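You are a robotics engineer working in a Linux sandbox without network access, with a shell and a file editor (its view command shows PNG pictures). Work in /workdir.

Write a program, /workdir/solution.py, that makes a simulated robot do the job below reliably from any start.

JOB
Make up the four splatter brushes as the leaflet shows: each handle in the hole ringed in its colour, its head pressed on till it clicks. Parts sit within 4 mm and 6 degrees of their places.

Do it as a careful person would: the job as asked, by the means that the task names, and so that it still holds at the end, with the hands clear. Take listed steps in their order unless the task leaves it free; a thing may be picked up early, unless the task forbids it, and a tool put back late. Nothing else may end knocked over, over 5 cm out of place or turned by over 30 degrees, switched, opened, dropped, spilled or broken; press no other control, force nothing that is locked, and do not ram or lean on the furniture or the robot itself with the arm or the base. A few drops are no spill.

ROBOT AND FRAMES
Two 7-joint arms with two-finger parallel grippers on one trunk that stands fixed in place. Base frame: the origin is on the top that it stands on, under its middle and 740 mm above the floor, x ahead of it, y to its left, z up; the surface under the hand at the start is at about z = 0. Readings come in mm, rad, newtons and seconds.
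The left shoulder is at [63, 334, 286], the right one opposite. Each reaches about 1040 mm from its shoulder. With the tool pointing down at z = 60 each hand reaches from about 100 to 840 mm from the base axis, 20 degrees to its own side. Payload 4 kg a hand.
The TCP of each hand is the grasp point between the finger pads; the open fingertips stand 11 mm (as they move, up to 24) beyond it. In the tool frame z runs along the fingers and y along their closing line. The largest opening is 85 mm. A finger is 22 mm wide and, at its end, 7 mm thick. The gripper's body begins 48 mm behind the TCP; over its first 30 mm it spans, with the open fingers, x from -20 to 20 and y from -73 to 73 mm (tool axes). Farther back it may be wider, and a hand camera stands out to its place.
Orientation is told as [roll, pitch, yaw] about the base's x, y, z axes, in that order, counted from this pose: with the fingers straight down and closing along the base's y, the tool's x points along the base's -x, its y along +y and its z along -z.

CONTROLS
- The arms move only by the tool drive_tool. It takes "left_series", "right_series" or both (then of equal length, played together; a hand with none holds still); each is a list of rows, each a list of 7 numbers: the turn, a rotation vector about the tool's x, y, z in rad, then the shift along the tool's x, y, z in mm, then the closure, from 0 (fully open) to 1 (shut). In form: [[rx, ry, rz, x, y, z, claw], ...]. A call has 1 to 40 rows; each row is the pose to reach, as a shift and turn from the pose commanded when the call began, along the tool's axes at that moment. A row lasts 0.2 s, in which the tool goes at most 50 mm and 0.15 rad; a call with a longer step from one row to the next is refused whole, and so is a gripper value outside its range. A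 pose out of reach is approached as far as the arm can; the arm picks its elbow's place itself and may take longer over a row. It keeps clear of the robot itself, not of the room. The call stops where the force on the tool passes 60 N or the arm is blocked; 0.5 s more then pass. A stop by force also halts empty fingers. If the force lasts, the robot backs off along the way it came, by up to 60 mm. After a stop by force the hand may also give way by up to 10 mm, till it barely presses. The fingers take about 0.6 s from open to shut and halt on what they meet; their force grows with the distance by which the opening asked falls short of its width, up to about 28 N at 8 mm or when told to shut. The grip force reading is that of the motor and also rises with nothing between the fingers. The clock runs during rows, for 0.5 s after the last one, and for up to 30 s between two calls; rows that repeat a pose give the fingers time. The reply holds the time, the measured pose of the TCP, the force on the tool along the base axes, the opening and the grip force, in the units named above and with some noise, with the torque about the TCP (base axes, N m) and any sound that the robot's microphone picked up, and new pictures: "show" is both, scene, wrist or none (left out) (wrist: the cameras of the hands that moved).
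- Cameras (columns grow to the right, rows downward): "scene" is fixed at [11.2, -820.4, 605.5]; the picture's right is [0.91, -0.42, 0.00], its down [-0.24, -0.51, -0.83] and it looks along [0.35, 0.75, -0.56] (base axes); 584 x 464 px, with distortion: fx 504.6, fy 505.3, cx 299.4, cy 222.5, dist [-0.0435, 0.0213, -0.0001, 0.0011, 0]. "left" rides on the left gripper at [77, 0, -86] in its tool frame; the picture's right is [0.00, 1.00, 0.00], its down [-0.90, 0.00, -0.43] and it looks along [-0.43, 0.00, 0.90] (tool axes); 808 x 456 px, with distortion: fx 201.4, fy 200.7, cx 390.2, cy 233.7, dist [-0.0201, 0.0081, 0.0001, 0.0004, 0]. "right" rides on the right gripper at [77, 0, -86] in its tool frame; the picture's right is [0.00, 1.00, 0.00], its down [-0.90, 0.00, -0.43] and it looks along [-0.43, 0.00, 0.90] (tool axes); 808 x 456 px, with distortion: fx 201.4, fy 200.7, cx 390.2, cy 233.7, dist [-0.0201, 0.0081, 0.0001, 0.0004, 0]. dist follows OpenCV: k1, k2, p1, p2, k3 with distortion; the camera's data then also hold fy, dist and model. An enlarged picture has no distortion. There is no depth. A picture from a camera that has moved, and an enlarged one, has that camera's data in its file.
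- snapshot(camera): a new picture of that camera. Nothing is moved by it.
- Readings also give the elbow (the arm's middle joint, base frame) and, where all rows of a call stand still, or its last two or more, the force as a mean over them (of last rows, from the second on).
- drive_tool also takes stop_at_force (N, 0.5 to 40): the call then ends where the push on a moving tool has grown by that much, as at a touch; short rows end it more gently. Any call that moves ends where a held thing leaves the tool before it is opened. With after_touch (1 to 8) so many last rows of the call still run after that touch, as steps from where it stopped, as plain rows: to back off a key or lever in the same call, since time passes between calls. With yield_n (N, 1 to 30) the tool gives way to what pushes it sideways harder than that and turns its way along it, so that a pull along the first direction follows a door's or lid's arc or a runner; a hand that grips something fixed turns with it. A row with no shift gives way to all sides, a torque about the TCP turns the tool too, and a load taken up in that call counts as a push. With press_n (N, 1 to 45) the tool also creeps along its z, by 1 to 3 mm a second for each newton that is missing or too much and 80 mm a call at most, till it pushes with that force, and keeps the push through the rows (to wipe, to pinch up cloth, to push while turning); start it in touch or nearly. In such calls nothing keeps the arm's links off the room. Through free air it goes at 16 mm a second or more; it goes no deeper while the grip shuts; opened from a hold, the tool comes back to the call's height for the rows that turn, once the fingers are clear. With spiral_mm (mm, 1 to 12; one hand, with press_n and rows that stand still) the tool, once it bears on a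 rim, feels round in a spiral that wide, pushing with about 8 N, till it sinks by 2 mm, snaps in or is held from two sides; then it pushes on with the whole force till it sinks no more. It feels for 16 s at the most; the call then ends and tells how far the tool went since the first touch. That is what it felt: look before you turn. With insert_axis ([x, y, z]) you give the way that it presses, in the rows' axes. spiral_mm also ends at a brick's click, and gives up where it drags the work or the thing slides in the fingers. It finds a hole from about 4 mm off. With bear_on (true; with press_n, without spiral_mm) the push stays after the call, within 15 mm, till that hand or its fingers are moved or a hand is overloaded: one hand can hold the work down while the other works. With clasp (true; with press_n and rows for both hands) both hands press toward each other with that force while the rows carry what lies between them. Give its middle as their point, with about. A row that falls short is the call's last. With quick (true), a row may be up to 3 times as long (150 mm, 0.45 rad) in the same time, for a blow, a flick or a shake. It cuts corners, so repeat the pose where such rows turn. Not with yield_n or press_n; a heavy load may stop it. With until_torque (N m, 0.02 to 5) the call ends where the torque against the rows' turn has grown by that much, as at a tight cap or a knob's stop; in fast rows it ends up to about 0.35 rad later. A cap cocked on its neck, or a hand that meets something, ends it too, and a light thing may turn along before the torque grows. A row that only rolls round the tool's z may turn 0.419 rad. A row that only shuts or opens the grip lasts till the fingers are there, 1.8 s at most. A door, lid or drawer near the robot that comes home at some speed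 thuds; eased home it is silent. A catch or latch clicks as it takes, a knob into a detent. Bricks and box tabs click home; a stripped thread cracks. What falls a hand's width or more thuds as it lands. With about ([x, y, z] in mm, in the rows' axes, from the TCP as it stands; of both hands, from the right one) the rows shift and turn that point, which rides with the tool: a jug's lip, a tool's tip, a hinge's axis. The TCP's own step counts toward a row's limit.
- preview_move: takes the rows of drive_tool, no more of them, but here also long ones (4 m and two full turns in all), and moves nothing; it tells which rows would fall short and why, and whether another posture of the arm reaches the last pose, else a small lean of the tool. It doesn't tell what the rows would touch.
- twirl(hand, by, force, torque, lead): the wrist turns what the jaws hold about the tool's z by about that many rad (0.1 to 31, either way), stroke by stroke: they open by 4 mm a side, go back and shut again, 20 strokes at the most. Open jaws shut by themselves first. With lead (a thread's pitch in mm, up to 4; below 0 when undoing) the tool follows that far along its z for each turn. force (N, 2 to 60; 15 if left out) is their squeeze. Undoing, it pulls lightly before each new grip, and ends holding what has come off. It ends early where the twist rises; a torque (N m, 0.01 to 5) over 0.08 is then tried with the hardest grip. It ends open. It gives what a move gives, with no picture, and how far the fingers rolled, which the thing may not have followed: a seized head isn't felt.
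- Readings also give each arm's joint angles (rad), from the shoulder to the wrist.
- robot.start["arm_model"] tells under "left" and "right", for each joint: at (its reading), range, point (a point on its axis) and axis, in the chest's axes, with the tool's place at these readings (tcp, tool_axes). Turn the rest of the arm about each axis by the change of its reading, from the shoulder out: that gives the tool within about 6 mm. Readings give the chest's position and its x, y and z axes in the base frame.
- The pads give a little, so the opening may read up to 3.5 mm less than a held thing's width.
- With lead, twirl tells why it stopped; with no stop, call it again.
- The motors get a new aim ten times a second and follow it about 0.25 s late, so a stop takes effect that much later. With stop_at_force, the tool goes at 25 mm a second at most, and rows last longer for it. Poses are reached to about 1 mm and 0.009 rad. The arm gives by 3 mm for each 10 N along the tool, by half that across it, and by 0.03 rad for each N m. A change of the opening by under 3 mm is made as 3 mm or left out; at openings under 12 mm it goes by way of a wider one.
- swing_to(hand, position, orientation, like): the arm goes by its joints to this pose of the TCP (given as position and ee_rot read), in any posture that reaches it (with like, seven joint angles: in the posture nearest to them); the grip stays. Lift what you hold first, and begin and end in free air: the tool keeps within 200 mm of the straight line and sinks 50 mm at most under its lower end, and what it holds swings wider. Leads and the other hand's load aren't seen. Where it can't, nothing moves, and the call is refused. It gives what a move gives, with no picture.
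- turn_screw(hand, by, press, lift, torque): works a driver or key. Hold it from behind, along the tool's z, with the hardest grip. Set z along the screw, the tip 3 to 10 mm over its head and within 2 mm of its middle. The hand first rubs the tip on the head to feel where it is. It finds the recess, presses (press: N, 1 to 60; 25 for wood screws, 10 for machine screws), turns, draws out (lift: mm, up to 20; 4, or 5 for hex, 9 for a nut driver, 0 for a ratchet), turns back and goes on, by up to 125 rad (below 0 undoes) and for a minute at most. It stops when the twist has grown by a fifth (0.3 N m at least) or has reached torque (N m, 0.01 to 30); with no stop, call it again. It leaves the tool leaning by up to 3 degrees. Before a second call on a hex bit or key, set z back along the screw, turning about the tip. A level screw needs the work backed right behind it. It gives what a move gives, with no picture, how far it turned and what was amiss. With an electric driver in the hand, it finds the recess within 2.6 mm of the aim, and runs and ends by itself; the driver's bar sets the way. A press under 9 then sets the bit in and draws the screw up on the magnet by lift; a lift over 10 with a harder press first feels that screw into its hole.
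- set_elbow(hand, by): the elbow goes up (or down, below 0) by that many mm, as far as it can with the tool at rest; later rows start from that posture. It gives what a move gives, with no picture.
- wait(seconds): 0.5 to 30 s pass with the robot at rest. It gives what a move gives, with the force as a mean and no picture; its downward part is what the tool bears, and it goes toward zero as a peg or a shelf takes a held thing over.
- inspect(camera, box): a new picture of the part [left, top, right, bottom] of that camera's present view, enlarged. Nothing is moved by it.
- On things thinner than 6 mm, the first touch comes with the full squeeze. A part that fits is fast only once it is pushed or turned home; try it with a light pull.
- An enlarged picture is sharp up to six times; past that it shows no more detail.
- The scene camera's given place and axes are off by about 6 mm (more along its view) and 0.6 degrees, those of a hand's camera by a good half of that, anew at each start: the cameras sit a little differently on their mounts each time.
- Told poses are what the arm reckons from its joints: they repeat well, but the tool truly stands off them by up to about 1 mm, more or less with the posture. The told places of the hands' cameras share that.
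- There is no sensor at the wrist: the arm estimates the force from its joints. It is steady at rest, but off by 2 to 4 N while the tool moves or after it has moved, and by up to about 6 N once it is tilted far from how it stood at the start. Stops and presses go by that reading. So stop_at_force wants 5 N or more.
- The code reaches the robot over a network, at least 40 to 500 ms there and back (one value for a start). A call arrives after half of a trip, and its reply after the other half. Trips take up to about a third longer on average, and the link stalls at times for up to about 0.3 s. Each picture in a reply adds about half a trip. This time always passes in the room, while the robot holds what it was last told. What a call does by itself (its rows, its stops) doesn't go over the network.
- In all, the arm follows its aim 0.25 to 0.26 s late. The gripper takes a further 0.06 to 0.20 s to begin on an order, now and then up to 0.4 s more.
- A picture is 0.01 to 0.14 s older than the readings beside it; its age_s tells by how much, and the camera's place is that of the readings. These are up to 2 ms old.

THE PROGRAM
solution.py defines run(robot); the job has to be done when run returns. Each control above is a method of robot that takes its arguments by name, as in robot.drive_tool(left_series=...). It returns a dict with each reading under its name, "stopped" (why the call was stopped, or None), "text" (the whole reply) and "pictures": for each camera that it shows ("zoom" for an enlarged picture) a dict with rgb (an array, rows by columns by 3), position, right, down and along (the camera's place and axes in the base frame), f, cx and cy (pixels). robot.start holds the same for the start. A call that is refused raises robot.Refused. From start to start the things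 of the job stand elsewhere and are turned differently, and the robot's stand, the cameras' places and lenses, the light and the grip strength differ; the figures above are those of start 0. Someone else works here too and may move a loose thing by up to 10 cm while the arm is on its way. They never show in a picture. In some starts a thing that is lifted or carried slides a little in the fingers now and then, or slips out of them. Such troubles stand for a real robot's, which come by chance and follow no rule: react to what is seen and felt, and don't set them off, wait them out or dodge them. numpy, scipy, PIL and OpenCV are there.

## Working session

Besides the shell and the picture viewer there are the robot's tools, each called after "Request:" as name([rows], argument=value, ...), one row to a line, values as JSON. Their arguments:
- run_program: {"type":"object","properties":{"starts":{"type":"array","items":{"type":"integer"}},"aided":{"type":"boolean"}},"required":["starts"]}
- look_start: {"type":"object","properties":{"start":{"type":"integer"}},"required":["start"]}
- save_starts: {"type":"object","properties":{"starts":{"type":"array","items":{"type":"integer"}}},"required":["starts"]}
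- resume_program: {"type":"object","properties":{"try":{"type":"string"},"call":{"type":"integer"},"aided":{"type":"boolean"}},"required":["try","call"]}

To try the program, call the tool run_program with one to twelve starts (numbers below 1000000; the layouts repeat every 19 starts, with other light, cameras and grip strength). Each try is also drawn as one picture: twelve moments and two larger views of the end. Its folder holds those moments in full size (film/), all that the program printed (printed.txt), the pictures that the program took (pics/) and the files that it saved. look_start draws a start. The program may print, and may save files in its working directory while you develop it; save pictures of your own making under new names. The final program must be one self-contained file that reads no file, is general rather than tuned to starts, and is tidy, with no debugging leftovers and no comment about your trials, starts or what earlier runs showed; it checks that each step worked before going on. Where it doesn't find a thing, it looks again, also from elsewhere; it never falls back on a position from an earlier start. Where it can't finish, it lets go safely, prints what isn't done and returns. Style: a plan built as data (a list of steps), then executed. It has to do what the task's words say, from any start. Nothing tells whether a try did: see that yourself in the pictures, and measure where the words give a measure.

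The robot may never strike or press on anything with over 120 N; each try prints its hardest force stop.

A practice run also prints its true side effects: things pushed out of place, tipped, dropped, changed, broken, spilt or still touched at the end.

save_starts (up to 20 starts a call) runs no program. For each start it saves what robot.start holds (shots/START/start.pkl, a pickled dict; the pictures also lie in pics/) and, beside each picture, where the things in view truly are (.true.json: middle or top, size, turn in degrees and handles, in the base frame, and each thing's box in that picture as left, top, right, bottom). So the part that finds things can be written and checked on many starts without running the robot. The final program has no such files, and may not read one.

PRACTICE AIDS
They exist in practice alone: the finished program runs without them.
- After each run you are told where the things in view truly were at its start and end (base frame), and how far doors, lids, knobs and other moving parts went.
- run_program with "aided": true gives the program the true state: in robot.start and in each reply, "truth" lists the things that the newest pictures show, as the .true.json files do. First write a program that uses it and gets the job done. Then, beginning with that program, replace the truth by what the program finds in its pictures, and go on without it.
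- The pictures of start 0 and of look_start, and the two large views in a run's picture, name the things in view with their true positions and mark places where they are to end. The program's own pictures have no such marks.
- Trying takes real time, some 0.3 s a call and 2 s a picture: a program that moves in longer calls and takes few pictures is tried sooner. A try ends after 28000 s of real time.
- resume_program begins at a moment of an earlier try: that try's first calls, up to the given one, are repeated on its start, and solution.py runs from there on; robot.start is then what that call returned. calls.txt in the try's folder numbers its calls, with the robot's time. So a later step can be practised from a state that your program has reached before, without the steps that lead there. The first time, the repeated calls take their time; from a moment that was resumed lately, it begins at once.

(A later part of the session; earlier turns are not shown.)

```bash
cd /workdir && cat src/i_work.py
```

```text
# ---------------------------------------------------------------- handling the parts

STAND_OFF, LIFT, RELEASE = 45.0, 60.0, 14.0
LIGHT_PRESS, FULL_PRESS = 17.0, 32.0
FAIR_COST, LAST_RESORT = 4.5, 6.5


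def ways_to_put(held, opening, targets):
    """Ways that bring a part, held so, straight down to each of some (cost, pose)."""
    tools = [(cost, target @ held.inverse()) for cost, target in targets]
    return [Way((tool.shifted((LIFT + 30) * UP), tool.shifted(45 * UP), tool,
                 tool.shifted(25 * UP - STAND_OFF * tool.axis)), cost, opening) for cost, tool in tools]


def way_to_take(tool, cost, opening):
    near = tool.shifted(-STAND_OFF * tool.axis)
    return Way((near.shifted(40 * UP), near, tool, tool.shifted(LIFT * UP)), cost, opening)


def seat(cell, name):
    """Where a part belongs: a handle in its hole, a head on its handle's shoulder."""
    return cell.places["stand"] @ level(RINGS[BRUSHES.get(name, name)], 0, HOLE_FLOOR + SHOULDER * (name in HEADS), 0)


def headings(place, count):
    return [place @ level(0, 0, 0, yaw) for yaw in np.arange(count) * 2 * np.pi / count]


def fitted_poses(cell, name):
    """(cost, pose) for each way that a part may be turned on its seat."""
    return [(0, pose) for pose in headings(seat(cell, name), 2 if SHAPES[name].bladed else 8 if name in HEADS else 16)]


def next_grip(name, pose):
    return RAISING_GRIP if name in HEADS and not is_upright(pose) else FITTING_GRIPS[name]


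def best_take(cell, arm, name, pose, grips, limit=np.inf, onward=True):
    """The cost and the particulars of the cheapest way to take a part.

    Its fitting grip counts only if the part can be brought onward to its seat in it.
    Earlier grips and this arm are preferred; the choice grows freer with each failed try.
    """
    def later(way):
        if grip is not FITTING_GRIPS[name] or not onward:
            return 0.0
        puts = ways_to_put(way.there.inverse() @ pose, grip.widths[1] + RELEASE, fitted_poses(cell, name))
        return 0.0 if any(choose(taker, [put], blocks, 2.0)[1] for put in puts) else np.inf

    things, best = cell.things([name]), (limit, None)
    for rank, grip in enumerate(grips):
        if LAST_RESORT * rank > best[0]:
            break
        holds = list(free_holds(grip, SHAPES[name], pose, things))
        for taker, extra in ((arm, LAST_RESORT * rank), (cell.other(arm), LAST_RESORT * rank + 2.5)):
            blocks = things + cell.other(taker).parked
            ways = [way_to_take(tool, cost + extra + arm.rng.uniform(0, 3 * cell.misses[name]), opening)
                    for cost, opening, tool in holds]
            cost, way, posture = choose(taker, ways, blocks, 2.0, best[0], later)
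            if way is not None:
                best = (cost, (taker, grip, way, posture))
    return best


def squared(held, flat):
    """A pose in the hand as the pads leave it: the axis midway between them, a blade flat against them."""
    return Pose(held.p * [1, 0, 1], axes_from(held.axis * [1, 0, 1], held.R[:, 0] * [1, not flat, 1]))


def take(cell, name, arm, grip, way, posture):
    """Come down on a part, aim once more by a close picture and shut the fingers on it."""
    part, last = SHAPES[name], cell.places[name]
    cell.misses[name] += 1
    cell.travel(cell.use(arm), posture)
    arm.opening = way.opening
    arm.glide(way.poses[1])
    middle = last.along(part.length / 2)
    pose, fit = fit_outline(part, last, [arm.look(middle, 1.5 * part.length)],
                            freedoms(np.diag([1.0, 1.0, 0.3]), [0.02 * UP]), middle, (3.5,))
    note("pregrasp", name, (fit, arm.side, way.cost, np.degrees(angle_between(-way.there.axis, last.axis)), *last.into(pose.p)), pose)  #dbg
    if fit < FAINT_FIT:
        raise Trouble(f"the {label(name)} is no longer where it was")
    arm.glide(pose @ last.inverse() @ way.there)
    arm.grip(0)
    note("shut", name, (arm.width, *arm.read("ft_force")), pose)  #dbg
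    del cell.places[name]
    if not grip.widths[0] < arm.width < grip.widths[1]:
        arm.grip(way.opening)
        raise Trouble(f"the fingers did not shut on the {label(name)}")
    arm.load, arm.hold, arm.held = name, grip, squared(arm.pose.inverse() @ pose, grip is BLADE_GRIP)
    arm.deliveries, arm.clicked, cell.misses[name] = 0, False, 0
    return arm


def check_hold(arm):
    if arm.width < 1.8:
        name, arm.load = arm.load, None
        raise Trouble(f"the {label(name)} slipped out of the fingers")


def pinch_point(held):
    return held.along(held.into([0, 0, PAD_TIP - 10])[2])


def slipped(held, swivel, slide=0.0):
    """A pose in the hand once it has turned between the pads and slid along its axis."""
    pivot, spin = pinch_point(held), turn([0, swivel, 0])
    return Pose(pivot - spin @ pivot + slide * held.axis, spin) @ held


def gauge(arm):
    """Measure anew how the load sits in the fingers; returns the view, or None if the load is not made out in it."""
    def fit_after(swivel=0.0, slide=0.0):
        guess = tool @ slipped(before, swivel, slide)
        return fit_outline(part, guess, [view], basis, tool.out(pinch_point(before)), (4, 2))

    check_hold(arm)
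    part, tool, before = SHAPES[arm.load], arm.pose, arm.held
    view = arm.look(tool.out(before.along(0.2 * part.length)), 1.7 * part.length)
    (x, y, z), along = tool.R.T, tool.R @ before.axis
    across, swing = (2.5, 0.04) if part is HANDLE else (0.8, 0.05)
    basis = freedoms([2.0 * along, 0.3 * y, across * cross(along, y)], [0.01 * x, swing * y, 0.01 * z])
    pose, fit = fit_after()
    pose, fit = best_of([(pose, fit + 0.03), *map(fit_after, (0.15, -0.15, 0.35, -0.35)),
                         *(fit_after(slide=slide) for slide in (-10, -5, 5))])
    if fit < LEAST_FIT:
        pose, fit = best_of(fit_after(swivel, slide) for swivel in np.arange(-1.5, 1.6, 0.15) for slide in (0, -12))
    held = tool.inverse() @ pose
    note("gauge", arm.load, (fit, *(held.p - arm.held.p), np.degrees(turn_between(arm.held.R, held.R))[1]), pose)  #dbg
    if fit < LEAST_FIT:
        return None
    arm.held = held
    if angle_between(held.axis, before.axis) > 0.25:
        raise Trouble(f"the {label(arm.load)} has turned in the fingers")
    return view


def carry(cell, arm, targets, **options):
    """Carry the load to above the best of some (cost, pose), and return that pose."""
    check_hold(arm)
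    way = cell.go(arm, ways_to_put(arm.held, arm.width + RELEASE, targets), margin=2.0, **options)
    check_hold(arm)
    return way.there @ arm.held


def least_turned(target, arm, bladed=False):
    """The pose that lays the load's axis, and maybe its blade, along a target's with the least turn."""
    x = (arm.pose @ arm.held).R[:, 0]
    return Pose(target.p, axes_from(target.axis, target.R[:, 0] * np.sign(x @ target.R[:, 0]) if bladed else x))


def draw_back(arm):
    """Take the empty hand away along its fingers, and open it wide."""
    arm.glide(arm.pose.shifted(-STAND_OFF * arm.pose.axis))
    arm.glide(arm.pose.shifted(25 * UP))
    arm.grip(FULL_OPENING)


def let_go(cell, arm):
    """Stop pushing, open the fingers, note where the load was left and draw back."""
    check_hold(arm)
    arm.slide(arm.pose)
    cell.places[arm.load], arm.load = arm.pose @ arm.held, None
    arm.grip(arm.width + RELEASE)
    draw_back(arm)


def free_spots(cell, arm, room):
    """(cost, place) of the handiest places on the bare mat that have this much room round them."""
    spots, bare = cell.bare
    gap = np.minimum(bare, clearance(cell.things()[1:], spots[:, None] + 10 * UP))
    own, other = (np.linalg.norm((spots - either.chain.points[1])[:, :2], axis=1) for either in (arm, cell.other(arm)))
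    cost = (np.linalg.norm(spots - arm.pose.p, axis=1) / 200 + np.abs(own - 450) / 150
            + np.maximum(room + 30 - gap, 0) / 15 + np.maximum(300 - other, 0) / 20)
    chosen = []
    for k in np.argsort(cost):
        if gap[k] > room and spots[k, 0] > 240 and all(np.linalg.norm(spots[k] - spot) > 70 for _, spot in chosen):
            chosen.append((cost[k], spots[k]))
    return chosen[:5]


def places_to_stand(cell, arm):
    return [(cost, pose) for cost, spot in free_spots(cell, arm, 55) for pose in headings(level(*spot, 0), 8)]


def places_to_lay(cell, arm):
    """Poses for the load to lie on the mat with the hand above it, its upper end more or less towards the shoulder."""
    part, targets = SHAPES[arm.load], []
    rolled = Pose(np.zeros(3), axes_from(UP, arm.held.R.T @ [0.01, 0, -1])).inverse()
    for cost, spot in free_spots(cell, arm, part.length / 2 + 25):
        inward = np.arctan2(*(arm.chain.points[1] - spot)[1::-1])
        for swerve in (0.3, -0.3, 0.9, -0.9, 1.5, -1.5, 2.3, -2.3):
            axis = heading(inward + swerve)
            foot = spot + part.radii(2.0)[0] * UP - part.length / 2 * axis
            targets.append((cost + 0.3 * abs(swerve), Pose(foot, axes_from(axis, UP)) @ rolled))
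    return targets


def put_aside(cell, arm):
    """Stand the head in the hand on the mat if its hold allows that, else lay the load there."""
    def later(way):
        pose = way.there @ arm.held
        cost, choice = best_take(cell, arm, arm.load, pose, [next_grip(arm.load, pose)], LAST_RESORT)
        return max(cost - FAIR_COST, 0) if choice else LAST_RESORT

    standing = places_to_stand(cell, arm) if arm.load in HEADS and arm.hold is not FREEING_GRIP else []
    target = carry(cell, arm, standing + [(cost + 20, pose) for cost, pose in places_to_lay(cell, arm)], later=later)
    arm.glide((target @ arm.held.inverse()).shifted(50 * UP))
    gauge(arm)
    tool = least_turned(target, arm) @ arm.held.inverse()
    if not arm.slide(tool.shifted(16 * UP), step=5.0, stop_at_force=12):
        arm.slide(tool.shifted(-8 * UP), step=1.5, stop_at_force=6)
    note("down", arm.load, (arm.pose.p[2] - tool.p[2], *arm.read("ft_force")), arm.pose @ arm.held)  #dbg
    let_go(cell, arm)


def hover(arm, height, aim):
    """Hold the load a little above the pose that aim finds in a picture, till a new picture asks for no change."""
    for _ in range(4):
        view = gauge(arm)
        if view is None:
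            raise Trouble(f"the {label(arm.load)} is not where it was in the fingers")
        tool = aim(view) @ arm.held.inverse()
        goal, here = tool.shifted(height * UP), arm.pose
        if np.linalg.norm(goal.p - here.p) < 3 and np.linalg.norm(turn_between(here.R, goal.R)) < 0.04:
            break
        arm.glide(goal)
    return tool


def sits(pose, place, above=2.2):
    """Whether a part stands at a place, and no more than so far above it."""
    off = place.into(pose.p)
    return np.linalg.norm(off[:2]) < 7 and -3.5 < off[2] < above and angle_between(pose.axis, UP) < 0.08


def insert_handle(cell, arm, colour):
    """Bring the handle in the hand down into its hole."""
    def aim(view):
        stand, fit = fit_level(FIXTURES["stand"], cell.places["stand"], [view], 1.5, (5, 2))
        note("ring", "stand", (fit, *cell.places["stand"].into(stand.p)), stand)  #dbg
        if fit < LEAST_FIT:
            raise Trouble("the stand is no longer where it was")
        hole = stand @ level(RINGS[colour], 0, HOLE_FLOOR, 0)
        if np.linalg.norm(hole.p - seat(cell, colour).p) > 4:
            cell.place_stand(stand)
        return least_turned(hole, arm)

    target = carry(cell, arm, fitted_poses(cell, colour))
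    arm.glide((target @ arm.held.inverse()).shifted(58 * UP))
    # A swivel towards the camera hardly shows in a picture, so the later tries allow for one each way.
    for swivel in (0.0, 0.08, -0.11):
        goal = hover(arm, 58, aim) @ arm.held
        arm.held = slipped(arm.held, swivel)
        tool = goal @ arm.held.inverse()
        arm.glide(tool.shifted(40 * UP))
        arm.slide(tool.shifted(-3 * UP), step=3.0, stop_at_force=14)
        note("insert", colour, (arm.pose.p[2] - tool.p[2], *arm.read("ft_force")), arm.pose @ arm.held)  #dbg
        if arm.pose.p[2] < tool.p[2] + 12:
            return let_go(cell, arm)
        arm.slide(tool.shifted(58 * UP))
    raise Trouble(f"the {colour} handle does not go into its hole")


def mount_head(cell, arm, name, colour):
    """Bring the head in the hand down over the handle's spigot, and press it home."""
    def aim(view):
        last = cell.places[colour]
        basis = freedoms(np.diag([1.5, 1.5, 0.2]), 0.008 * np.eye(3)[:2])
        pose, fit = fit_outline(HANDLE, last, [view], basis, last.along(15), (5, 2))
        note("spigot", colour, (fit, *(pose.along(107) - last.along(107))), pose)  #dbg
        if fit < FAINT_FIT:
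            cell.fitted.discard(colour)
            raise Trouble(f"the {colour} handle is no longer where it was")
        cell.places[colour] = pose
        return Pose(pose.along(SHOULDER), target.R)

    target = carry(cell, arm, fitted_poses(cell, name))
    arm.glide((target @ arm.held.inverse()).shifted(32 * UP))
    tool = hover(arm, 32, aim)
    arm.glide(tool.shifted(17 * UP))
    arm.slide(tool.shifted(-1 * UP), step=1.5, stop_at_force=7)
    note("mount", name, (arm.pose.p[2] - tool.p[2], *arm.read("ft_force")), arm.pose @ arm.held)  #dbg
    maybe_on_rim = arm.pose.p[2] > tool.p[2] + 9.3
    press(arm, LIGHT_PRESS if maybe_on_rim else FULL_PRESS)
    if not (arm.clicked or gauge(arm) and sits(arm.pose @ arm.held, target)):
        raise Trouble(f"the {name} head did not click onto its handle")
    cell.fitted.add(name)
    let_go(cell, arm)


def press(arm, force):
    """Push the head in the hand down a little at a time, till it clicks, takes this force or has gone too far."""
    rest, deepest = arm.read("ft_force")[2], arm.pose.p[2] - 12
    for _ in range(16):
        if arm.clicked or arm.read("ft_force")[2] - rest > force or arm.pose.p[2] < deepest:
            break
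        arm.slide(arm.aim.shifted(-2.4 * UP), step=0.8)
        check_hold(arm)
    note("press", arm.load, (arm.clicked, _, arm.width, *arm.read("ft_force")), arm.pose @ arm.held)  #dbg


def reseat_head(cell, arm, name, place):
    """Turn a head that is on its spigot to the right heading and press it home, without lifting it."""
    home = name in cell.fitted and sits(cell.places[name], place)
    _, choice = best_take(cell, arm, name, cell.places[name], [FITTING_GRIPS[name]], onward=False)
    if choice is None:
        raise Trouble(f"the {name} head cannot be gripped on its handle")
    arm = take(cell, name, *choice)
    arm.clicked |= home
    target = least_turned(Pose((arm.pose @ arm.held).p, place.R), arm, HEADS[name].bladed)
    arm.slide(target @ arm.held.inverse(), stop_at_force=12)
    press(arm, FULL_PRESS)
    cell.fitted.add(name)
    let_go(cell, arm)


def pick_up(cell, arm, name):
    """Lift a part in the most useful hold that its place allows, or else a neighbour that hems it in."""
    def distance(other):
        return np.linalg.norm(cell.places[other].along(30) - cell.places[name].along(30))

    loose = set(cell.places) - set(FIXTURES) - set(cell.in_stand())
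    for part in sorted(filter(lambda other: distance(other) < 110, loose | {name}), key=distance):
        pose = cell.places[part]
        _, choice = best_take(cell, arm, part, pose, [next_grip(part, pose), FREEING_GRIP])
        if choice is not None:
            arm = take(cell, part, *choice)
            cell.fitted.discard(part)
            arm.glide(arm.pose.shifted(LIFT * UP))
            return check_hold(arm)
    raise DeadEnd(f"the {label(name)} cannot be gripped where it is")


def ready_to_deliver(arm, name):
    """Whether the hand has this part in the hold for fitting it, and has not yet failed twice with that hold."""
    arm.deliveries += 1
    return arm.load == name and arm.hold is FITTING_GRIPS[name] and arm.deliveries <= 2
```

```bash
cd /workdir && cat src/j_plan.py && cat src/h_look.py
```

```text
# ---------------------------------------------------------------- the job
# Each move brings its step nearer to its goal, and returns True only once the goal is seen to hold.

def raise_hands(cell):
    """Take both hands up and in, clear of whatever is on the table."""
    for arm in cell.arms.values():
        x, y, z = arm.pose.p
        arm.slide(Pose(np.array([min(x, 430), y, max(z, 380)]), arm.pose.R), step=40)
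    return all(arm.pose.p[2] > 330 for arm in cell.arms.values())


def set_handle(cell, colour):
    """Fetch a handle, put it in its hole, or see that it stands there."""
    if ready_to_deliver(cell.working, colour):
        insert_handle(cell, cell.working, colour)
    elif cell.working.load:
        put_aside(cell, cell.working)
    elif sits(locate(cell, cell.arms["left"], colour, seat(cell, colour)), seat(cell, colour)):
        cell.fitted.add(colour)
    else:
        pick_up(cell, cell.arms["left"], colour)
    return colour in cell.fitted


def fit_head(cell, name):
    """Fetch a head, stand it on the mat for a better hold, press it on, or see that it is home and square."""
    colour = BRUSHES[name]
    if colour not in cell.fitted:
        set_handle(cell, colour)
    elif ready_to_deliver(cell.working, name):
        mount_head(cell, cell.working, name, colour)
    elif cell.working.load:
        put_aside(cell, cell.working)
    else:
        pose = locate(cell, cell.arms["right"], name, seat(cell, name))
        place = seat(cell, name)
        twist = np.arcsin(abs(pose.R[:, 0] @ place.R[:, 1])) * HEADS[name].bladed
        if name in cell.fitted and sits(pose, place) and twist < 0.17:
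            return True
        if sits(pose, place, above=9):
            reseat_head(cell, cell.arms["right"], name, place)
        else:
            pick_up(cell, cell.arms["right"], name)
    return False


@dataclass(frozen=True)
class Step:
    """A goal in words, and the move that works towards it."""
    goal: str
    move: object
    details: tuple = ()


PLAN = [
    Step("raise the hands", raise_hands),
    Step("calibrate the right camera", calibrate, ("right",)),
    Step("calibrate the left camera", calibrate, ("left",)),
    Step("stand the red handle in its hole", set_handle, ("red",)),
    Step("stand the blue handle in its hole", set_handle, ("blue",)),
    Step("stand the black handle in its hole", set_handle, ("black",)),
    Step("stand the yellow handle in its hole", set_handle, ("yellow",)),
    Step("press the flat head onto the red handle", fit_head, ("flat",)),
    Step("press the stencil head onto the blue handle", fit_head, ("stencil",)),
    Step("press the fan head onto the black handle", fit_head, ("fan",)),
    Step("press the round head onto the yellow handle", fit_head, ("round",)),
    Step("check the flat brush once more", fit_head, ("flat",)),
    Step("check the stencil brush once more", fit_head, ("stencil",)),
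    Step("check the fan brush once more", fit_head, ("fan",)),
]
MOVES_PER_STEP, DEAD_ENDS_PER_STEP = 40, 5


def get_clear(arm):
    """Take a hand, with or without its load, away from whatever it is near, as far as the arm can."""
    if arm.load and arm.width < 1.8:
        arm.load = None
    with contextlib.suppress(OutOfReach):
        if arm.load:
            arm.glide(arm.pose.shifted(np.clip(260 - arm.pose.p[2], 0, LIFT + 30) * UP))
        elif arm.pose.p[2] < 230:
            draw_back(arm)
    if not arm.load:
        arm.grip(FULL_OPENING)


def carry_out(cell, step):
    """Repeat a step's move till its goal holds; after any trouble, get clear and look over the table first."""
    dead_ends = 0
    for _ in range(MOVES_PER_STEP):
        try:
            if cell.upset:
                get_clear(cell.working)
                if cell.working.load:
                    survey(cell, cell.working)
                cell.upset = cell.surveyed = False
            if step.move(cell, *step.details):
                return True
        except cell.mishaps as trouble:
            print(f"Trouble while trying to {step.goal}: {trouble}")
            cell.troubles, cell.upset = cell.troubles + 1, True
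            dead_ends += isinstance(trouble, DeadEnd)
            if dead_ends == DEAD_ENDS_PER_STEP:
                break
            if cell.troubles > 12: return False  #dbg
    return False


def finish(cell):
    """Put down whatever is still held, and take the hands away."""
    arm = cell.working
    with contextlib.suppress(*cell.mishaps):
        if cell.upset:
            get_clear(arm)
        if arm.load:
            put_aside(cell, arm)
    with contextlib.suppress(*cell.mishaps):
        if arm.load:
            arm.slide(arm.pose.shifted(-arm.pose.p[2] * UP), step=5.0, stop_at_force=10)
            let_go(cell, arm)
    with contextlib.suppress(*cell.mishaps):
        cell.park(arm)


def run(robot):
    robot = spy(robot)  #dbg
    cell = Cell(robot)
    undone = list(itertools.dropwhile(lambda step: carry_out(cell, step), PLAN))
    finish(cell)
    for step in undone:
        print(f"Not done: {step.goal}")
    if not undone:
        print("All four brushes are made up.")


# ---------------------------------------------------------------- looking for the things

# Sets of places to look from; y counts towards the looking arm's own side.
LOOKOUTS = (((350, 230, 400), (350, -230, 400)),
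            ((400, 380, 380), (330, 60, 420), (400, -180, 380)),
            ((300, 140, 440), (470, 330, 350), (310, -200, 360)))
LEAST_MATCH = {"leaflet": 0.55, "stand": 0.18, "rack": 0.35, "board": 0.3}
LEAST_FIT, FAINT_FIT = 0.2, 0.15
HAIR_TINTS = {"flat": (-0.78, 0.63, -0.48), "stencil": (-0.12, 0.21, -0.18),
              "fan": (-0.14, 0.25, -0.24), "round": (-1.05, 0.26, -0.01)}


def label(name):
    return f"{name} handle" if name in RINGS else f"{name} head" if name in HEADS else name


def overview(cell, arm, attempt):
    """Wide pictures of the whole table, from other places after each failure."""
    cell.use(arm)
    spots, views = np.array(LOOKOUTS[(cell.troubles + attempt) % len(LOOKOUTS)]) * [1, arm.side, 1], []
    for spot in sorted(spots, key=lambda spot: spot[1] * np.sign(-arm.pose.p[1])):
        cell.go(arm, [Way((down_at(spot, 0, -arm.side * lean),), 20 * lean) for lean in (0, 0.3, 0.5)])
        view = arm.zoom([arm.lens["cx"] - 235, 0, arm.lens["cx"] + 235, 265])
        views.append(view.behind(SHAPES[arm.load].blocks(arm.pose @ arm.held) if arm.load else []))
    return views


def table_chart(views, hidden=()):
    chart = Chart(views, np.arange(70, 700, 3.0), np.arange(-620, 560, 3.0))
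    chart.hide([*hidden, *(rod((60, y, 0), (60, y, 250), 48) for y in (-330, 330))])
    return chart


def follow_stand(cell, arm, sighting, views):
    """Keep the stand's known place unless wide views show it elsewhere; then measure it from close by."""
    last, ends = cell.places["stand"], [[-90, 0, 0], [90, 0, 0]]
    fits = [fit_level(FIXTURES["stand"], pose, views, 3.0, (5, 3), spacing=2.5) for pose in (last, sighting)]
    pose, fit = best_of([(fits[0][0], fits[0][1] + 0.05), fits[1]])
    note("follow", "stand", (fits[0][1], fits[1][1], np.abs(pose.out(ends) - last.out(ends)).max()), pose)  #dbg
    if fit > FAINT_FIT and np.abs(pose.out(ends) - last.out(ends)).max() > 4:
        cell.place_stand(pose)
        views = cell.views(arm, pose.out(RING_TOP * UP), 250, height=150)
        cell.place_stand(fit_level(FIXTURES["stand"], pose, views, 3.0, (6, 3))[0])


def find_fixtures(cell, arm, views):
    chart = table_chart(views)
    arm.mat, cell.bare = chart.mat, chart.bare_mat()
    for name, low, high in (("leaflet", -0.6, 0.6), ("stand", 0, 2 * np.pi), ("rack", 0, np.pi), ("board", 0, np.pi)):
        pose, match = chart.find(STAMPS[name], low, high)
        if name != "leaflet":
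            pose, _ = fit_level(SHAPES[name], pose, views, 5.0, (10, 4), spacing=2.5)
        note("fixture", name, match, pose)  #dbg
        if name == "stand" and name in cell.places:
            follow_stand(cell, arm, pose, views)
        elif match > LEAST_MATCH[name]:
            cell.places[name] = pose
        if name in cell.places:
            chart.hide(SHAPES[name].blocks(cell.places[name]))
        elif name in ("leaflet", "stand"):
            raise Trouble(f"the {name} is not in view")


def handle_guess(chart, colour, heights):
    """The pose of a lying handle that best matches a chart, and how well."""
    def best_at(height):
        pose, match = chart.find(handle_stamp(colour, height), 0, 2 * np.pi)
        return lying(pose.p + height * UP, SHOULDER / 2, yaw_of(pose)), match

    return best_of(map(best_at, heights))


def survey(cell, arm, attempt=0):
    """Note where the fixtures and the loose handles are; returns a chart that shows the loose heads."""
    views = overview(cell, arm, attempt)
    find_fixtures(cell, arm, views)
    known = [block for name in ("leaflet", *cell.in_stand()) for block in SHAPES[name].blocks(cell.places[name])]
    chart = table_chart(views, known + BLACK_FOOT.blocks(cell.places["stand"]))
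    for colour in RINGS:
        if colour not in (arm.load, *cell.in_stand()):
            cell.places.pop(colour, None)
            guess, match = handle_guess(chart, colour, (25, 9, 59))
            note("sighted", colour, match, guess)  #dbg
            if match > 0.4:
                cell.places[colour] = guess
    return chart


def calibrate(cell, hand):
    """Find the stand, and from its rings how the hand's camera sits on its mount."""
    arm = cell.arms[hand]
    cell.places.pop("stand", None)
    find_fixtures(cell, arm, overview(cell, arm, 0))
    middle = cell.places["stand"].out(RING_TOP * UP)
    views = cell.views(arm, middle, 250, height=75) + cell.views(arm, middle, 250, rolls=(-1.0, 1.2), height=200)
    arm.mount, stand = true_mount(views, CAMERA, cell.places["stand"])
    cell.place_stand(stand)
    note("calibrated", "stand", 0, stand)  #dbg
    return True


def chart_about(arm, views, point, half, pitch, hidden=()):
    steps = np.arange(-half, half, pitch)
    chart = Chart(views, point[0] + steps, point[1] + steps, arm.mat)
    chart.hide(list(hidden))
    return chart


def examine_handle(cell, arm, colour, spot):
    """Look closely for a handle that lies or leans, and note its pose if it is there."""
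    views = cell.views(arm, spot, 140)
    chart = chart_about(arm, views, spot, 85, 2.0, BLACK_FOOT.blocks(cell.places["stand"]))
    guess, _ = handle_guess(chart, colour, (7, 16, 25, 40, 59))
    yaw = np.arctan2(*guess.axis[1::-1])
    guesses = [lying(guess.along(SHOULDER / 2 + way * along), SHOULDER / 2 + along, yaw + np.arccos(way), dip)
               for way in (1, -1) for dip in (0, -0.3, 0.3, -0.6, 0.6) for along in ((0, -28, 28) if dip else (0,))]
    pose, _ = best_fit(HANDLE, guesses, views)
    pose, fit = best_fit(HANDLE, [pose @ level(0, 0, slide, 0) for slide in (0, -8, 8, -16, 16)], views)
    body, spigot = (colours(tint_along(pose, views, *stretch) - arm.mat) for stretch in ((10, 85), (98, 104)))
    note("examine", colour, (fit, body[colour], spigot["metal"]), pose)  #dbg
    if fit > LEAST_FIT and body[colour] > 0.5 and spigot["metal"] > 0.3:
        cell.places[colour] = pose


def head_fit(arm, name, ferrule, spot, views):
    """The pose about a ferrule in which a head best explains the views, and how well its outline and hair agree."""
    guesses = [lying(ferrule, 16, yaw, 0.15) for yaw in np.arange(12) * np.pi / 6]
    guesses += [level(*point[:2], 0, yaw) for point in (ferrule, spot) for yaw in (0, np.pi / 2)]
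    pose, fit = best_fit(HEADS[name], guesses, views)
    off = (tint_along(pose, views, 36, 45) - arm.mat - HAIR_TINTS[name]) / [0.5, 0.12, 0.14]
    note("kind", name, (fit, *off), pose)  #dbg
    return pose, fit - 0.02 * (off ** 2).sum()


def shiniest(chart, spot):
    """The place near a spot that looks most like a ferrule, and how much."""
    off = np.linalg.norm((chart.grid - spot)[..., :2], axis=-1)
    near = (off < 33) * np.exp(-0.5 * (off / 35) ** 2)
    shine, height = max(((near * chart.spottiness("metal", height), height) for height in (9, 17, 33, 61)),
                        key=lambda found: found[0].max())
    return chart.grid.reshape(-1, 3)[shine.argmax()] + height * UP, shine.max()


def examine_spot(cell, arm, spot):
    """Look closely at a spot, and note which heads are there and how they lie."""
    views = cell.views(arm, spot, 100)
    chart, kinds = chart_about(arm, views, spot, 51, 1.5), [name for name in HEADS if name not in cell.in_stand()]
    solids = cell.things(without=("rack", "board", *HEADS, *RINGS))
    for least_shine in (-np.inf, 0.16, 0.16, 0.16)[:len(kinds)]:
        ferrule, shine = shiniest(chart, spot)
        note("shine", "flat", shine, level(*ferrule, 0))  #dbg
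        if shine < least_shine:
            return
        fits = {name: head_fit(arm, name, ferrule, spot, views) for name in kinds}
        name = max(kinds, key=lambda name: fits[name][1])
        pose, fit = fits[name]
        note("spot", name, [fit[1] for fit in fits.values()], pose)  #dbg
        if fit < LEAST_FIT or clearance(solids, pose.along(16)[None]) < 3:
            return
        cell.places[name] = pose
        kinds.remove(name)
        chart.hide(HEADS[name].blocks(pose))
        views = [view.behind(HEADS[name].blocks(pose)) for view in views]


def examine(cell, arm, name):
    """Look closely where a part was last seen; it is forgotten unless it is still about there."""
    part, last = SHAPES[name], cell.places[name]
    spot = last.along(part.length - 30 if is_upright(last) else 50 if name in RINGS else 16)
    arm = cell.handy(arm, spot)
    if is_upright(last):
        views = cell.views(arm, spot, 85)
        screens = [block for other in ("stand", *cell.in_stand()) if other != name and other not in RINGS
                   for block in SHAPES[other].blocks(cell.places[other])]
        pose, fit = shaken_fit(part, last, [view.behind(screens) for view in views])
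        note("upright", name, fit, pose)  #dbg
        if fit > LEAST_FIT and pose.axis[2] > 0.99:
            cell.places[name] = pose
            return
    del cell.places[name]
    if name in RINGS:
        examine_handle(cell, arm, name, spot)
    else:
        examine_spot(cell, arm, spot)


def search_heads(cell, arm, chart, name, afresh):
    """Examine each clear spot of metal that no known head explains, and fainter spots till the head is found."""
    def on_table(spots):
        return [spot for spot in spots if cv2.pointPolygonTest(table, spot[:2].tolist(), False) >= 0]

    table = cv2.convexHull(cell.bare[0][:, :2].astype(np.float32))
    seen = [cell.places[head].along(16) for head in HEADS if head in cell.places and not afresh]
    clear = on_table(chart.spots("metal", 0.4))[:6]
    faint = [spot for spot in on_table(chart.spots("thing", 0.25)) if clearance(cell.things()[1:], spot[None]) > 12]
    doubtful = on_table(chart.spots("metal", 0.25))[:7] + faint[:3] + chart.spots("metal", 0.1)[:9]
    for rank, spot in enumerate(clear + doubtful):
        wanted = name not in cell.places or rank < len(clear) and set(HEADS) - set(cell.in_stand())
        if wanted and all(np.linalg.norm(spot - point) > 25 for point in seen):
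            seen.append(spot)
            with contextlib.suppress(OutOfReach):
                examine_spot(cell, cell.handy(arm, spot), spot)


def locate(cell, arm, name, seat):
    """Make sure where a part is now; one that is not on the table may have dropped into its seat."""
    for attempt in range(4):
        if attempt or name not in cell.places or not cell.surveyed:
            chart = survey(cell, cell.other(arm) if attempt == 2 else arm, attempt)
            if name in HEADS:
                search_heads(cell, arm, chart, name, afresh=attempt > 0)
            cell.surveyed = True
        if attempt == 1:
            cell.places.setdefault(name, seat)
        if name in cell.places:
            examine(cell, arm, name)
        if name in cell.places:
            return cell.places[name]
    raise DeadEnd(f"the {label(name)} is nowhere to be seen")
```

```bash
cd /workdir && cat src/b_shapes.py src/c_fit.py
```

```text
# ---------------------------------------------------------------- the things

def ellipse(x, y, z, a, b, spacing):
    t = np.linspace(0, 2 * np.pi, int(np.pi * (a + b) / spacing) + 1, endpoint=False)
    return (np.column_stack([x + a * np.cos(t), y + b * np.sin(t), np.full_like(t, z)]),
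            np.column_stack([-a * np.sin(t), b * np.cos(t), np.zeros_like(t)]))


def joined(lines):
    points, tangents = zip(*lines)
    return np.vstack(points), unit(np.vstack(tangents))


@dataclass(frozen=True)
class Part:
    """A head or handle: elliptic sections (z, half width in x, in y) from the socket or butt up.

    creases: the sections that show as edges; barrel: the z up to which it is round and thick.
    """
    sections: tuple
    creases: tuple
    barrel: float
    hair_from: float = np.inf
    bladed: bool = False

    @property
    def length(self):
        return self.sections[-1][0]

    def radii(self, z):
        s = np.array(self.sections)
        return [np.interp(z, s[:, 0], s[:, k], left=1e-3, right=1e-3) for k in (1, 2)]

    def balls(self, pose):
        z = np.linspace(8, self.length - 8, int(self.length / 12))
        return np.column_stack([pose.along(z[:, None]), np.maximum(self.radii(z)[0], 9.5)])

    def blocks(self, pose):
        body = box((0, 0, self.length / 2), (0, 0, self.length / 2 - 5), self.sections[1][1])
        blades = [box((0, 0, z), (a - b, 0, 3), b) for z, a, b in self.sections if a > 12]
        return [solid.at(pose) for solid in (body, *blades)]

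    def outline(self, eye, spacing):
        """Points and directions of the edges that the part shows to an eye in its own frame."""
        lines = [ellipse(0, 0, z, a, b, spacing) for z, a, b in self.creases]
        angles = np.linspace(0, 2 * np.pi, 73)
        cos, sin = np.cos(angles), np.sin(angles)
        for (z0, a0, b0), (z1, a1, b1) in zip(self.sections, self.sections[1:]):
            if z1 - z0 < 1.5:
                continue
            da, db = (a1 - a0) / (z1 - z0), (b1 - b0) / (z1 - z0)
            z = np.arange(z0 + 0.7, z1 - 0.5, spacing)[:, None]
            a, b = a0 + da * (z - z0), b0 + db * (z - z0)
            facing = (b * cos * (eye[0] - a * cos) + a * sin * (eye[1] - b * sin)
                      - (da * b * cos ** 2 + db * a * sin ** 2) * (eye[2] - z))
            i, j = np.nonzero(facing[:, :-1] * facing[:, 1:] < 0)
            t = angles[j] + angles[1] * facing[i, j] / (facing[i, j] - facing[i, j + 1])
            lines.append((np.column_stack([a[i, 0] * np.cos(t), b[i, 0] * np.sin(t), z[i, 0]]),
                          np.column_stack([da * np.cos(t), db * np.sin(t), np.ones_like(t)])))
        points, tangents = joined(lines)
        ray = points[:, None] + unit(eye - points)[:, None] * np.array([0.5, 1, 2, 3.5, 6, 10, 15, 22])[:, None]
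        a, b = self.radii(ray[..., 2])
        seen = ((ray[..., 0] / a) ** 2 + (ray[..., 1] / b) ** 2 > 0.985).all(1)
        return points[seen], tangents[seen]


@dataclass(frozen=True)
class Fixture:
    """A thing that stands level: its solids, and the circles (x, y, z, r) and slab that show as edges."""
    solids: tuple
    circles: tuple = ()
    slab: tuple = ()
    hair_from = np.inf

    def blocks(self, pose):
        return [solid.at(pose) for solid in self.solids]

    def outline(self, eye, spacing):
        lines = [ellipse(x, y, z, r, r, spacing) for x, y, z, r in self.circles]
        for out, along in itertools.permutations(np.eye(3)[:2], 2) if self.slab else ():
            run = np.arange(2 - along @ self.slab, along @ self.slab - 1, 2 * spacing)[:, None] * along
            for side in (-1, 1):
                heights = (0, self.slab[2]) if side * out @ eye > out @ self.slab + 0.15 * eye[2] else self.slab[2:]
                lines += [(run + side * out * self.slab + z * UP, 0 * run + along) for z in heights]
        return joined(lines)


FERRULE = ((0, 9.3, 9.3), (3.1, 9.3, 9.3), (4.1, 8.35, 8.35), (20.1, 8.35, 8.35))


def head_part(mouth, hair, bladed=False):
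    """A head, from the section where the hair leaves the ferrule and the sections of the hair."""
    tapered = mouth[2] < 7
    rims = ((0, 4.8, 4.8),) + (FERRULE if tapered else FERRULE[:-1])
    barrel = FERRULE[-1][0] if tapered else mouth[0]
    return Part(FERRULE + (mouth,) + hair, rims + (mouth, hair[-1]), barrel, mouth[0], bladed)


HEADS = {
    "flat": head_part((32.1, 9.5, 3.2), ((45, 10.5, 2.9), (55.5, 10, 0.8)), True),
    "stencil": head_part((32.1, 8.35, 8.35), ((51.5, 9.5, 9.5),)),
    "fan": head_part((32.1, 4.9, 3.0), ((50, 18.5, 1.8), (53.6, 10, 1.5), (55.2, 2, 1.2)), True),
    "round": head_part((32.1, 4.8, 4.8), ((42.5, 4.9, 4.9), (51.5, 3.3, 3.3), (59, 0.6, 0.6))),
}
BRUSHES = {"flat": "red", "stencil": "blue", "fan": "black", "round": "yellow"}
SHOULDER = 95.0
# A handle's ends are listed thrice, so that they weigh against its long sides in a fit.
HANDLE = Part(sections=((0, 5.9, 5.9), (1.2, 6.7, 6.7), (SHOULDER, 6.7, 6.7),
                        (SHOULDER + 0.01, 3.5, 3.5), (105.9, 3.5, 3.5), (106.7, 2.8, 2.8)),
              creases=((0, 5.9, 5.9), (SHOULDER, 6.7, 6.7), (106.7, 2.8, 2.8)) * 3, barrel=SHOULDER)

RINGS = {"red": -90.0, "blue": -30.0, "black": 30.0, "yellow": 90.0}
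RING_TOP, RING_RADIUS, HOLE_FLOOR = 52.0, 17.5, 20.5
PEGS = tuple(itertools.product((-35, 35), (-41, 41)))
FIXTURES = {
    "stand": Fixture((box((0, 0, 5), (120, 42, 5)), box((0, 0, 26), (117, 31, 26))),
                     circles=tuple((x, 0, RING_TOP, RING_RADIUS) for x in RINGS.values())),
    "rack": Fixture((box((0, 0, 4), (80, 110, 4)), *(box((x, 0, 17), (9, 96, 9)) for x in (-32.5, 32.5))),
                    slab=(80, 110, 8)),
    "board": Fixture((box((0, 0, 4), (75, 85, 4)), *(box((x, y, 10), (0.6, 0.6, 4.4), 2.7) for x, y in PEGS)),
                     circles=tuple((x, y, 17, 3.2) for x, y in PEGS), slab=(75, 85, 8)),
    "leaflet": Fixture((Block(Pose(np.array([85, 0, 123]), turn([0, 0.47, 0])), (20, 212, 150)),
                        box((145, 0, 100), (50, 212, 100)))),
}
# The rim of the stand's foot, which could be taken for the black handle.
BLACK_FOOT = Fixture(tuple(box((side * x, side * y, 5), half) for side in (-1, 1)
                           for x, y, half in ((0, 36, (120, 6, 5)), (115, 0, (5, 42, 5)))))
WALL = box((435, 0, 500), (200, 900, 500))
SHAPES = {**FIXTURES, **HEADS, **dict.fromkeys(RINGS, HANDLE)}


# ---------------------------------------------------------------- pictures and outline fitting

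class View:
    """An undistorted picture with the pose of its camera (x right, y down, z along)."""

    def __init__(self, picture, camera, tool, screens):
        self.rgb = np.asarray(picture["rgb"], np.float32)
        self.f, self.centre = picture["f"], np.array([picture["cx"], picture["cy"]])
        self.camera, self.tool, self.screens = camera, tool, screens
        self._layers = None

    def project(self, points):
        c = self.camera.into(points)
        return self.f * c[..., :2] / np.maximum(c[..., 2:], 1.0) + self.centre

    def holds(self, pixels, margin=2):
        size = np.array(self.rgb.shape[1::-1])
        return ((pixels > margin) & (pixels < size - 1 - margin)).all(-1)

    def shows(self, points):
        hidden = [screen.hides(self.camera.p, points) for screen in self.screens]
        return self.holds(self.project(points), 5) & ~np.any(hidden, axis=0)

    def behind(self, blocks):
        """This view, minding that these blocks are in the way as well."""
        view = copy.copy(self)
        view.screens = self.screens + blocks
        return view

    def sample(self, image, pixels):
        return cv2.remap(image, pixels.astype(np.float32), None, cv2.INTER_LINEAR, borderMode=cv2.BORDER_REPLICATE)

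    @property
    def layers(self):
        """Log brightness, two colour ratios and the amount of fine texture."""
        if self._layers is None:
            r, g, b = np.moveaxis(np.log(self.rgb + 20), -1, 0)
            light = (r + g + b) / 3
            fine = cv2.GaussianBlur(light, (0, 0), 0.7) - cv2.GaussianBlur(light, (0, 0), 1.8)
            grain = np.log(cv2.GaussianBlur(np.abs(fine), (0, 0), 1.5) + 0.008)
            self._layers = np.dstack([light, 2.5 * (r - g), 1.5 * (b - g), 0.25 * grain])
        return self._layers


def edge_peaks(view, pixels, normals, reach, blur, smear, channels, keep=6):
    """Offsets (px) and clearness (0..1) of the best edges across each outline point."""
    steps = np.arange(-reach, reach + 1.0)
    tangents = normals[:, ::-1] * [1, -1]
    line = pixels[:, None] + normals[:, None] * steps[:, None]
    strip = np.mean([view.sample(view.layers, line + k * tangents[:, None])
                     for k in np.linspace(-smear, smear, 5)], axis=0)[..., :channels]
    slope = blur * np.linalg.norm(ndimage.gaussian_filter1d(strip, blur, axis=1, order=1, mode="nearest"), axis=2)
    clutter = ndimage.median_filter(slope, (1, int(6 * blur) * 2 + 1), mode="reflect")
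    clear = slope ** 2 / (slope ** 2 + (0.012 + 2 * clutter) ** 2)
    before, middle, after = slope[:, :-2], slope[:, 1:-1], slope[:, 2:]
    clear = clear[:, 1:-1] * ((middle > before) & (middle >= after))
    offset = steps[1:-1] + 0.5 * (after - before) / np.maximum(2 * middle - before - after, 1e-9)
    best = np.argsort(-clear, axis=1)[:, :keep]
    return np.clip(np.take_along_axis(offset, best, 1), -reach, reach), np.take_along_axis(clear, best, 1)


def edge_evidence(shape, pose, pivot, views, reach, spacing):
    """For each outline point: how it moves with the pose, and the edges near it (all in mm)."""
    rows = []
    for view in views:
        local, tangents = shape.outline(pose.into(view.camera.p), spacing)
        points = pose.out(local)
        pixels = view.project(points)
        way = view.project(points + 0.1 * tangents @ pose.R.T) - pixels
        scale = view.f / max(view.camera.into(pivot)[2], 20.0)
        good = view.shows(points) & (np.linalg.norm(way, axis=1) > 0.03 * scale)
        hair = local[:, 2] > shape.hair_from + 0.1
        hard, soft = (good & ~hair, 1.2, 3, 1.0), (good & hair, max(0.45 * scale, 1.3), 4, 0.7)
        for pick, blur, channels, weight in (hard, soft):
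            if not pick.any():
                continue
            normals = unit(way[pick])[:, ::-1] * [1, -1]
            push = np.column_stack([((view.project(points[pick] + 0.1 * e) - pixels[pick]) * normals).sum(1)
                                    for e in np.eye(3)]) / (0.1 * scale)
            offset, clear = edge_peaks(view, pixels[pick], normals, int(reach * scale + 3 * blur) + 3,
                                       blur, 0.6 * scale, channels)
            rows.append((np.hstack([push, np.cross(points[pick] - pivot, push)]), offset / scale, clear,
                         np.full(pick.sum(), weight), np.full(pick.sum(), 0.5 * blur / scale)))
    return [np.concatenate(column) for column in zip(*rows)] if rows else None


def best_step(evidence, basis, offset, reach, rng):
    """Random search, in units of the prior's spread, for the step that lays the outline on most edges."""
    motion, edges, clear, weight, width = evidence
    motion = (motion @ basis).astype(np.float32)
    grid = np.arange(-reach, reach, 0.08)
    count = np.arange(len(motion))
    mean = np.zeros(basis.shape[1])
    cover = np.linalg.inv(motion.T @ motion / len(motion) / (0.45 * reach) ** 2 + np.eye(len(mean)))
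    for blur in np.geomspace(0.2 * reach, 0.05 * reach, 6):
        spread = np.hypot(width, blur)[:, None, None]
        table = (clear[..., None] * np.exp(-0.5 * ((grid - edges[..., None]) / spread) ** 2)).max(1)
        table[:, [0, -1]] = np.minimum(table[:, [0, -1]], table.mean())
        steps = np.vstack([mean, rng.multivariate_normal(mean, cover, 300)])
        cell = np.clip((steps.astype(np.float32) @ motion.T + reach) / 0.08 + 0.5, 0, len(grid) - 1).astype(int)
        gain = table[count, cell] @ weight / weight.sum() - 0.003 * ((steps + offset) ** 2).sum(1)
        elite = steps[np.argsort(-gain)[:20]]
        mean, cover = elite.mean(0), 0.75 * np.cov(elite.T).reshape(cover.shape) + 0.15 * cover
    return mean


def polish_step(evidence, basis, offset):
    """Weighted least squares on the nearest edges; returns the step and the share of the outline found."""
    motion, edges, clear, weight, width = evidence
    motion = motion @ basis
    step = np.zeros(basis.shape[1])
    for blur in (0.25, 0.2, 0.15, 0.12, 0.1, 0.1):
        spread = np.hypot(width, blur)
        near = clear * np.exp(-0.5 * ((edges - (motion @ step)[:, None]) / spread[:, None]) ** 2)
        target = np.take_along_axis(edges, near.argmax(1)[:, None], 1)[:, 0]
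        trust = 0.1 * weight * near.max(1) / spread ** 2
        step = np.linalg.solve(motion.T @ (motion * trust[:, None]) + np.eye(len(step)),
                               motion.T @ (trust * target) - offset)
    return step, float(near.max(1) @ weight / weight.sum())


def fit_outline(shape, pose, views, basis, pivot, reaches=(4.0, 2.0), spacing=1.2):
    """Move a pose within basis (columns: likely shifts and turns about pivot) till its outline fits."""
    rng = np.random.default_rng(0)
    anchor = pose.into(pivot)
    offset, score = np.zeros(basis.shape[1]), 0.0
    for reach in (*reaches, 0, 0):
        pivot = pose.out(anchor)
        evidence = edge_evidence(shape, pose, pivot, views, reach or 0.8, spacing * (1.6 if reach else 1))
        if evidence is None or len(evidence[0]) < 12:
            return pose, 0.0
        if reach:
            step = best_step(evidence, basis, offset, reach, rng)
        else:
            step, score = polish_step(evidence, basis, offset)
        offset = offset + step
        move = basis @ step
        spin = turn(move[3:])
        pose = Pose(pivot + move[:3] + spin @ (pose.p - pivot), spin @ pose.R)
    return pose, score


def best_of(fits):
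    return max(fits, key=lambda fit: fit[1])


def freedoms(shifts=(), turns=()):
    zero = np.zeros(3)
    return np.column_stack([np.r_[s, zero] for s in shifts] + [np.r_[zero, t] for t in turns])


def fit_level(shape, pose, views, spread, reaches, rise=0.3, spacing=1.5):
    """Fit a thing that stands level: it may shift, turn about the vertical and be a little higher or lower."""
    basis = freedoms(np.diag([spread, spread, rise]), [spread / 100 * UP])
    return fit_outline(shape, pose, views, basis, pose.p, reaches, spacing)


def ring_sightings(view, stand):
    """Where one view has the middle of each ring that it shows well, in the camera's frame."""
    stand, _ = best_of(fit_level(FIXTURES["stand"], stand.shifted(shift), [view], 5.0, (10, 5), rise=3.0)
                       for shift in itertools.product(*2 * [(-16, -8, 0, 8, 16)], [0]))
    for x in RINGS.values():
        ring, middle = Fixture((), ((x, 0, RING_TOP, RING_RADIUS),)), np.array([x, 0, RING_TOP])
        if view.shows(stand.out(ring.outline(None, 3.0)[0])).mean() > 0.9:
            pose, score = fit_outline(ring, stand, [view], freedoms(2 * np.eye(3)[:2]), stand.out(middle), (2.5,))
            if score > 0.35:
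                yield view.tool, middle, view.camera.into(pose.out(middle))


def true_mount(views, mount, stand):
    """How the camera truly sits on the hand, from views of the stand's rings."""
    sightings = [sighting for view in views for sighting in ring_sightings(view, stand)]

    def unpack(v):
        return mount @ Pose(3 * v[:3], turn(0.006 * v[3:6])), stand @ level(*(v[6:] * [30, 30, 0.3, 0.3]))

    def misses(v):
        camera, place = unpack(v)
        rays = [((tool @ camera).into(place.out(middle)), seen) for tool, middle, seen in sightings]
        return np.r_[np.ravel([(ray - seen * ray[2] / seen[2])[:2] for ray, seen in rays]) / 0.3, v]

    if len(sightings) < 2 * len(views):
        raise Trouble("the stand's rings are not in view")
    best = least_squares(misses, np.zeros(10), loss="soft_l1", f_scale=3.0)
    if np.percentile(np.abs(best.fun[:-10]), 85) > 4:
        raise Trouble("the views of the stand do not agree")
    return unpack(best.x)
```

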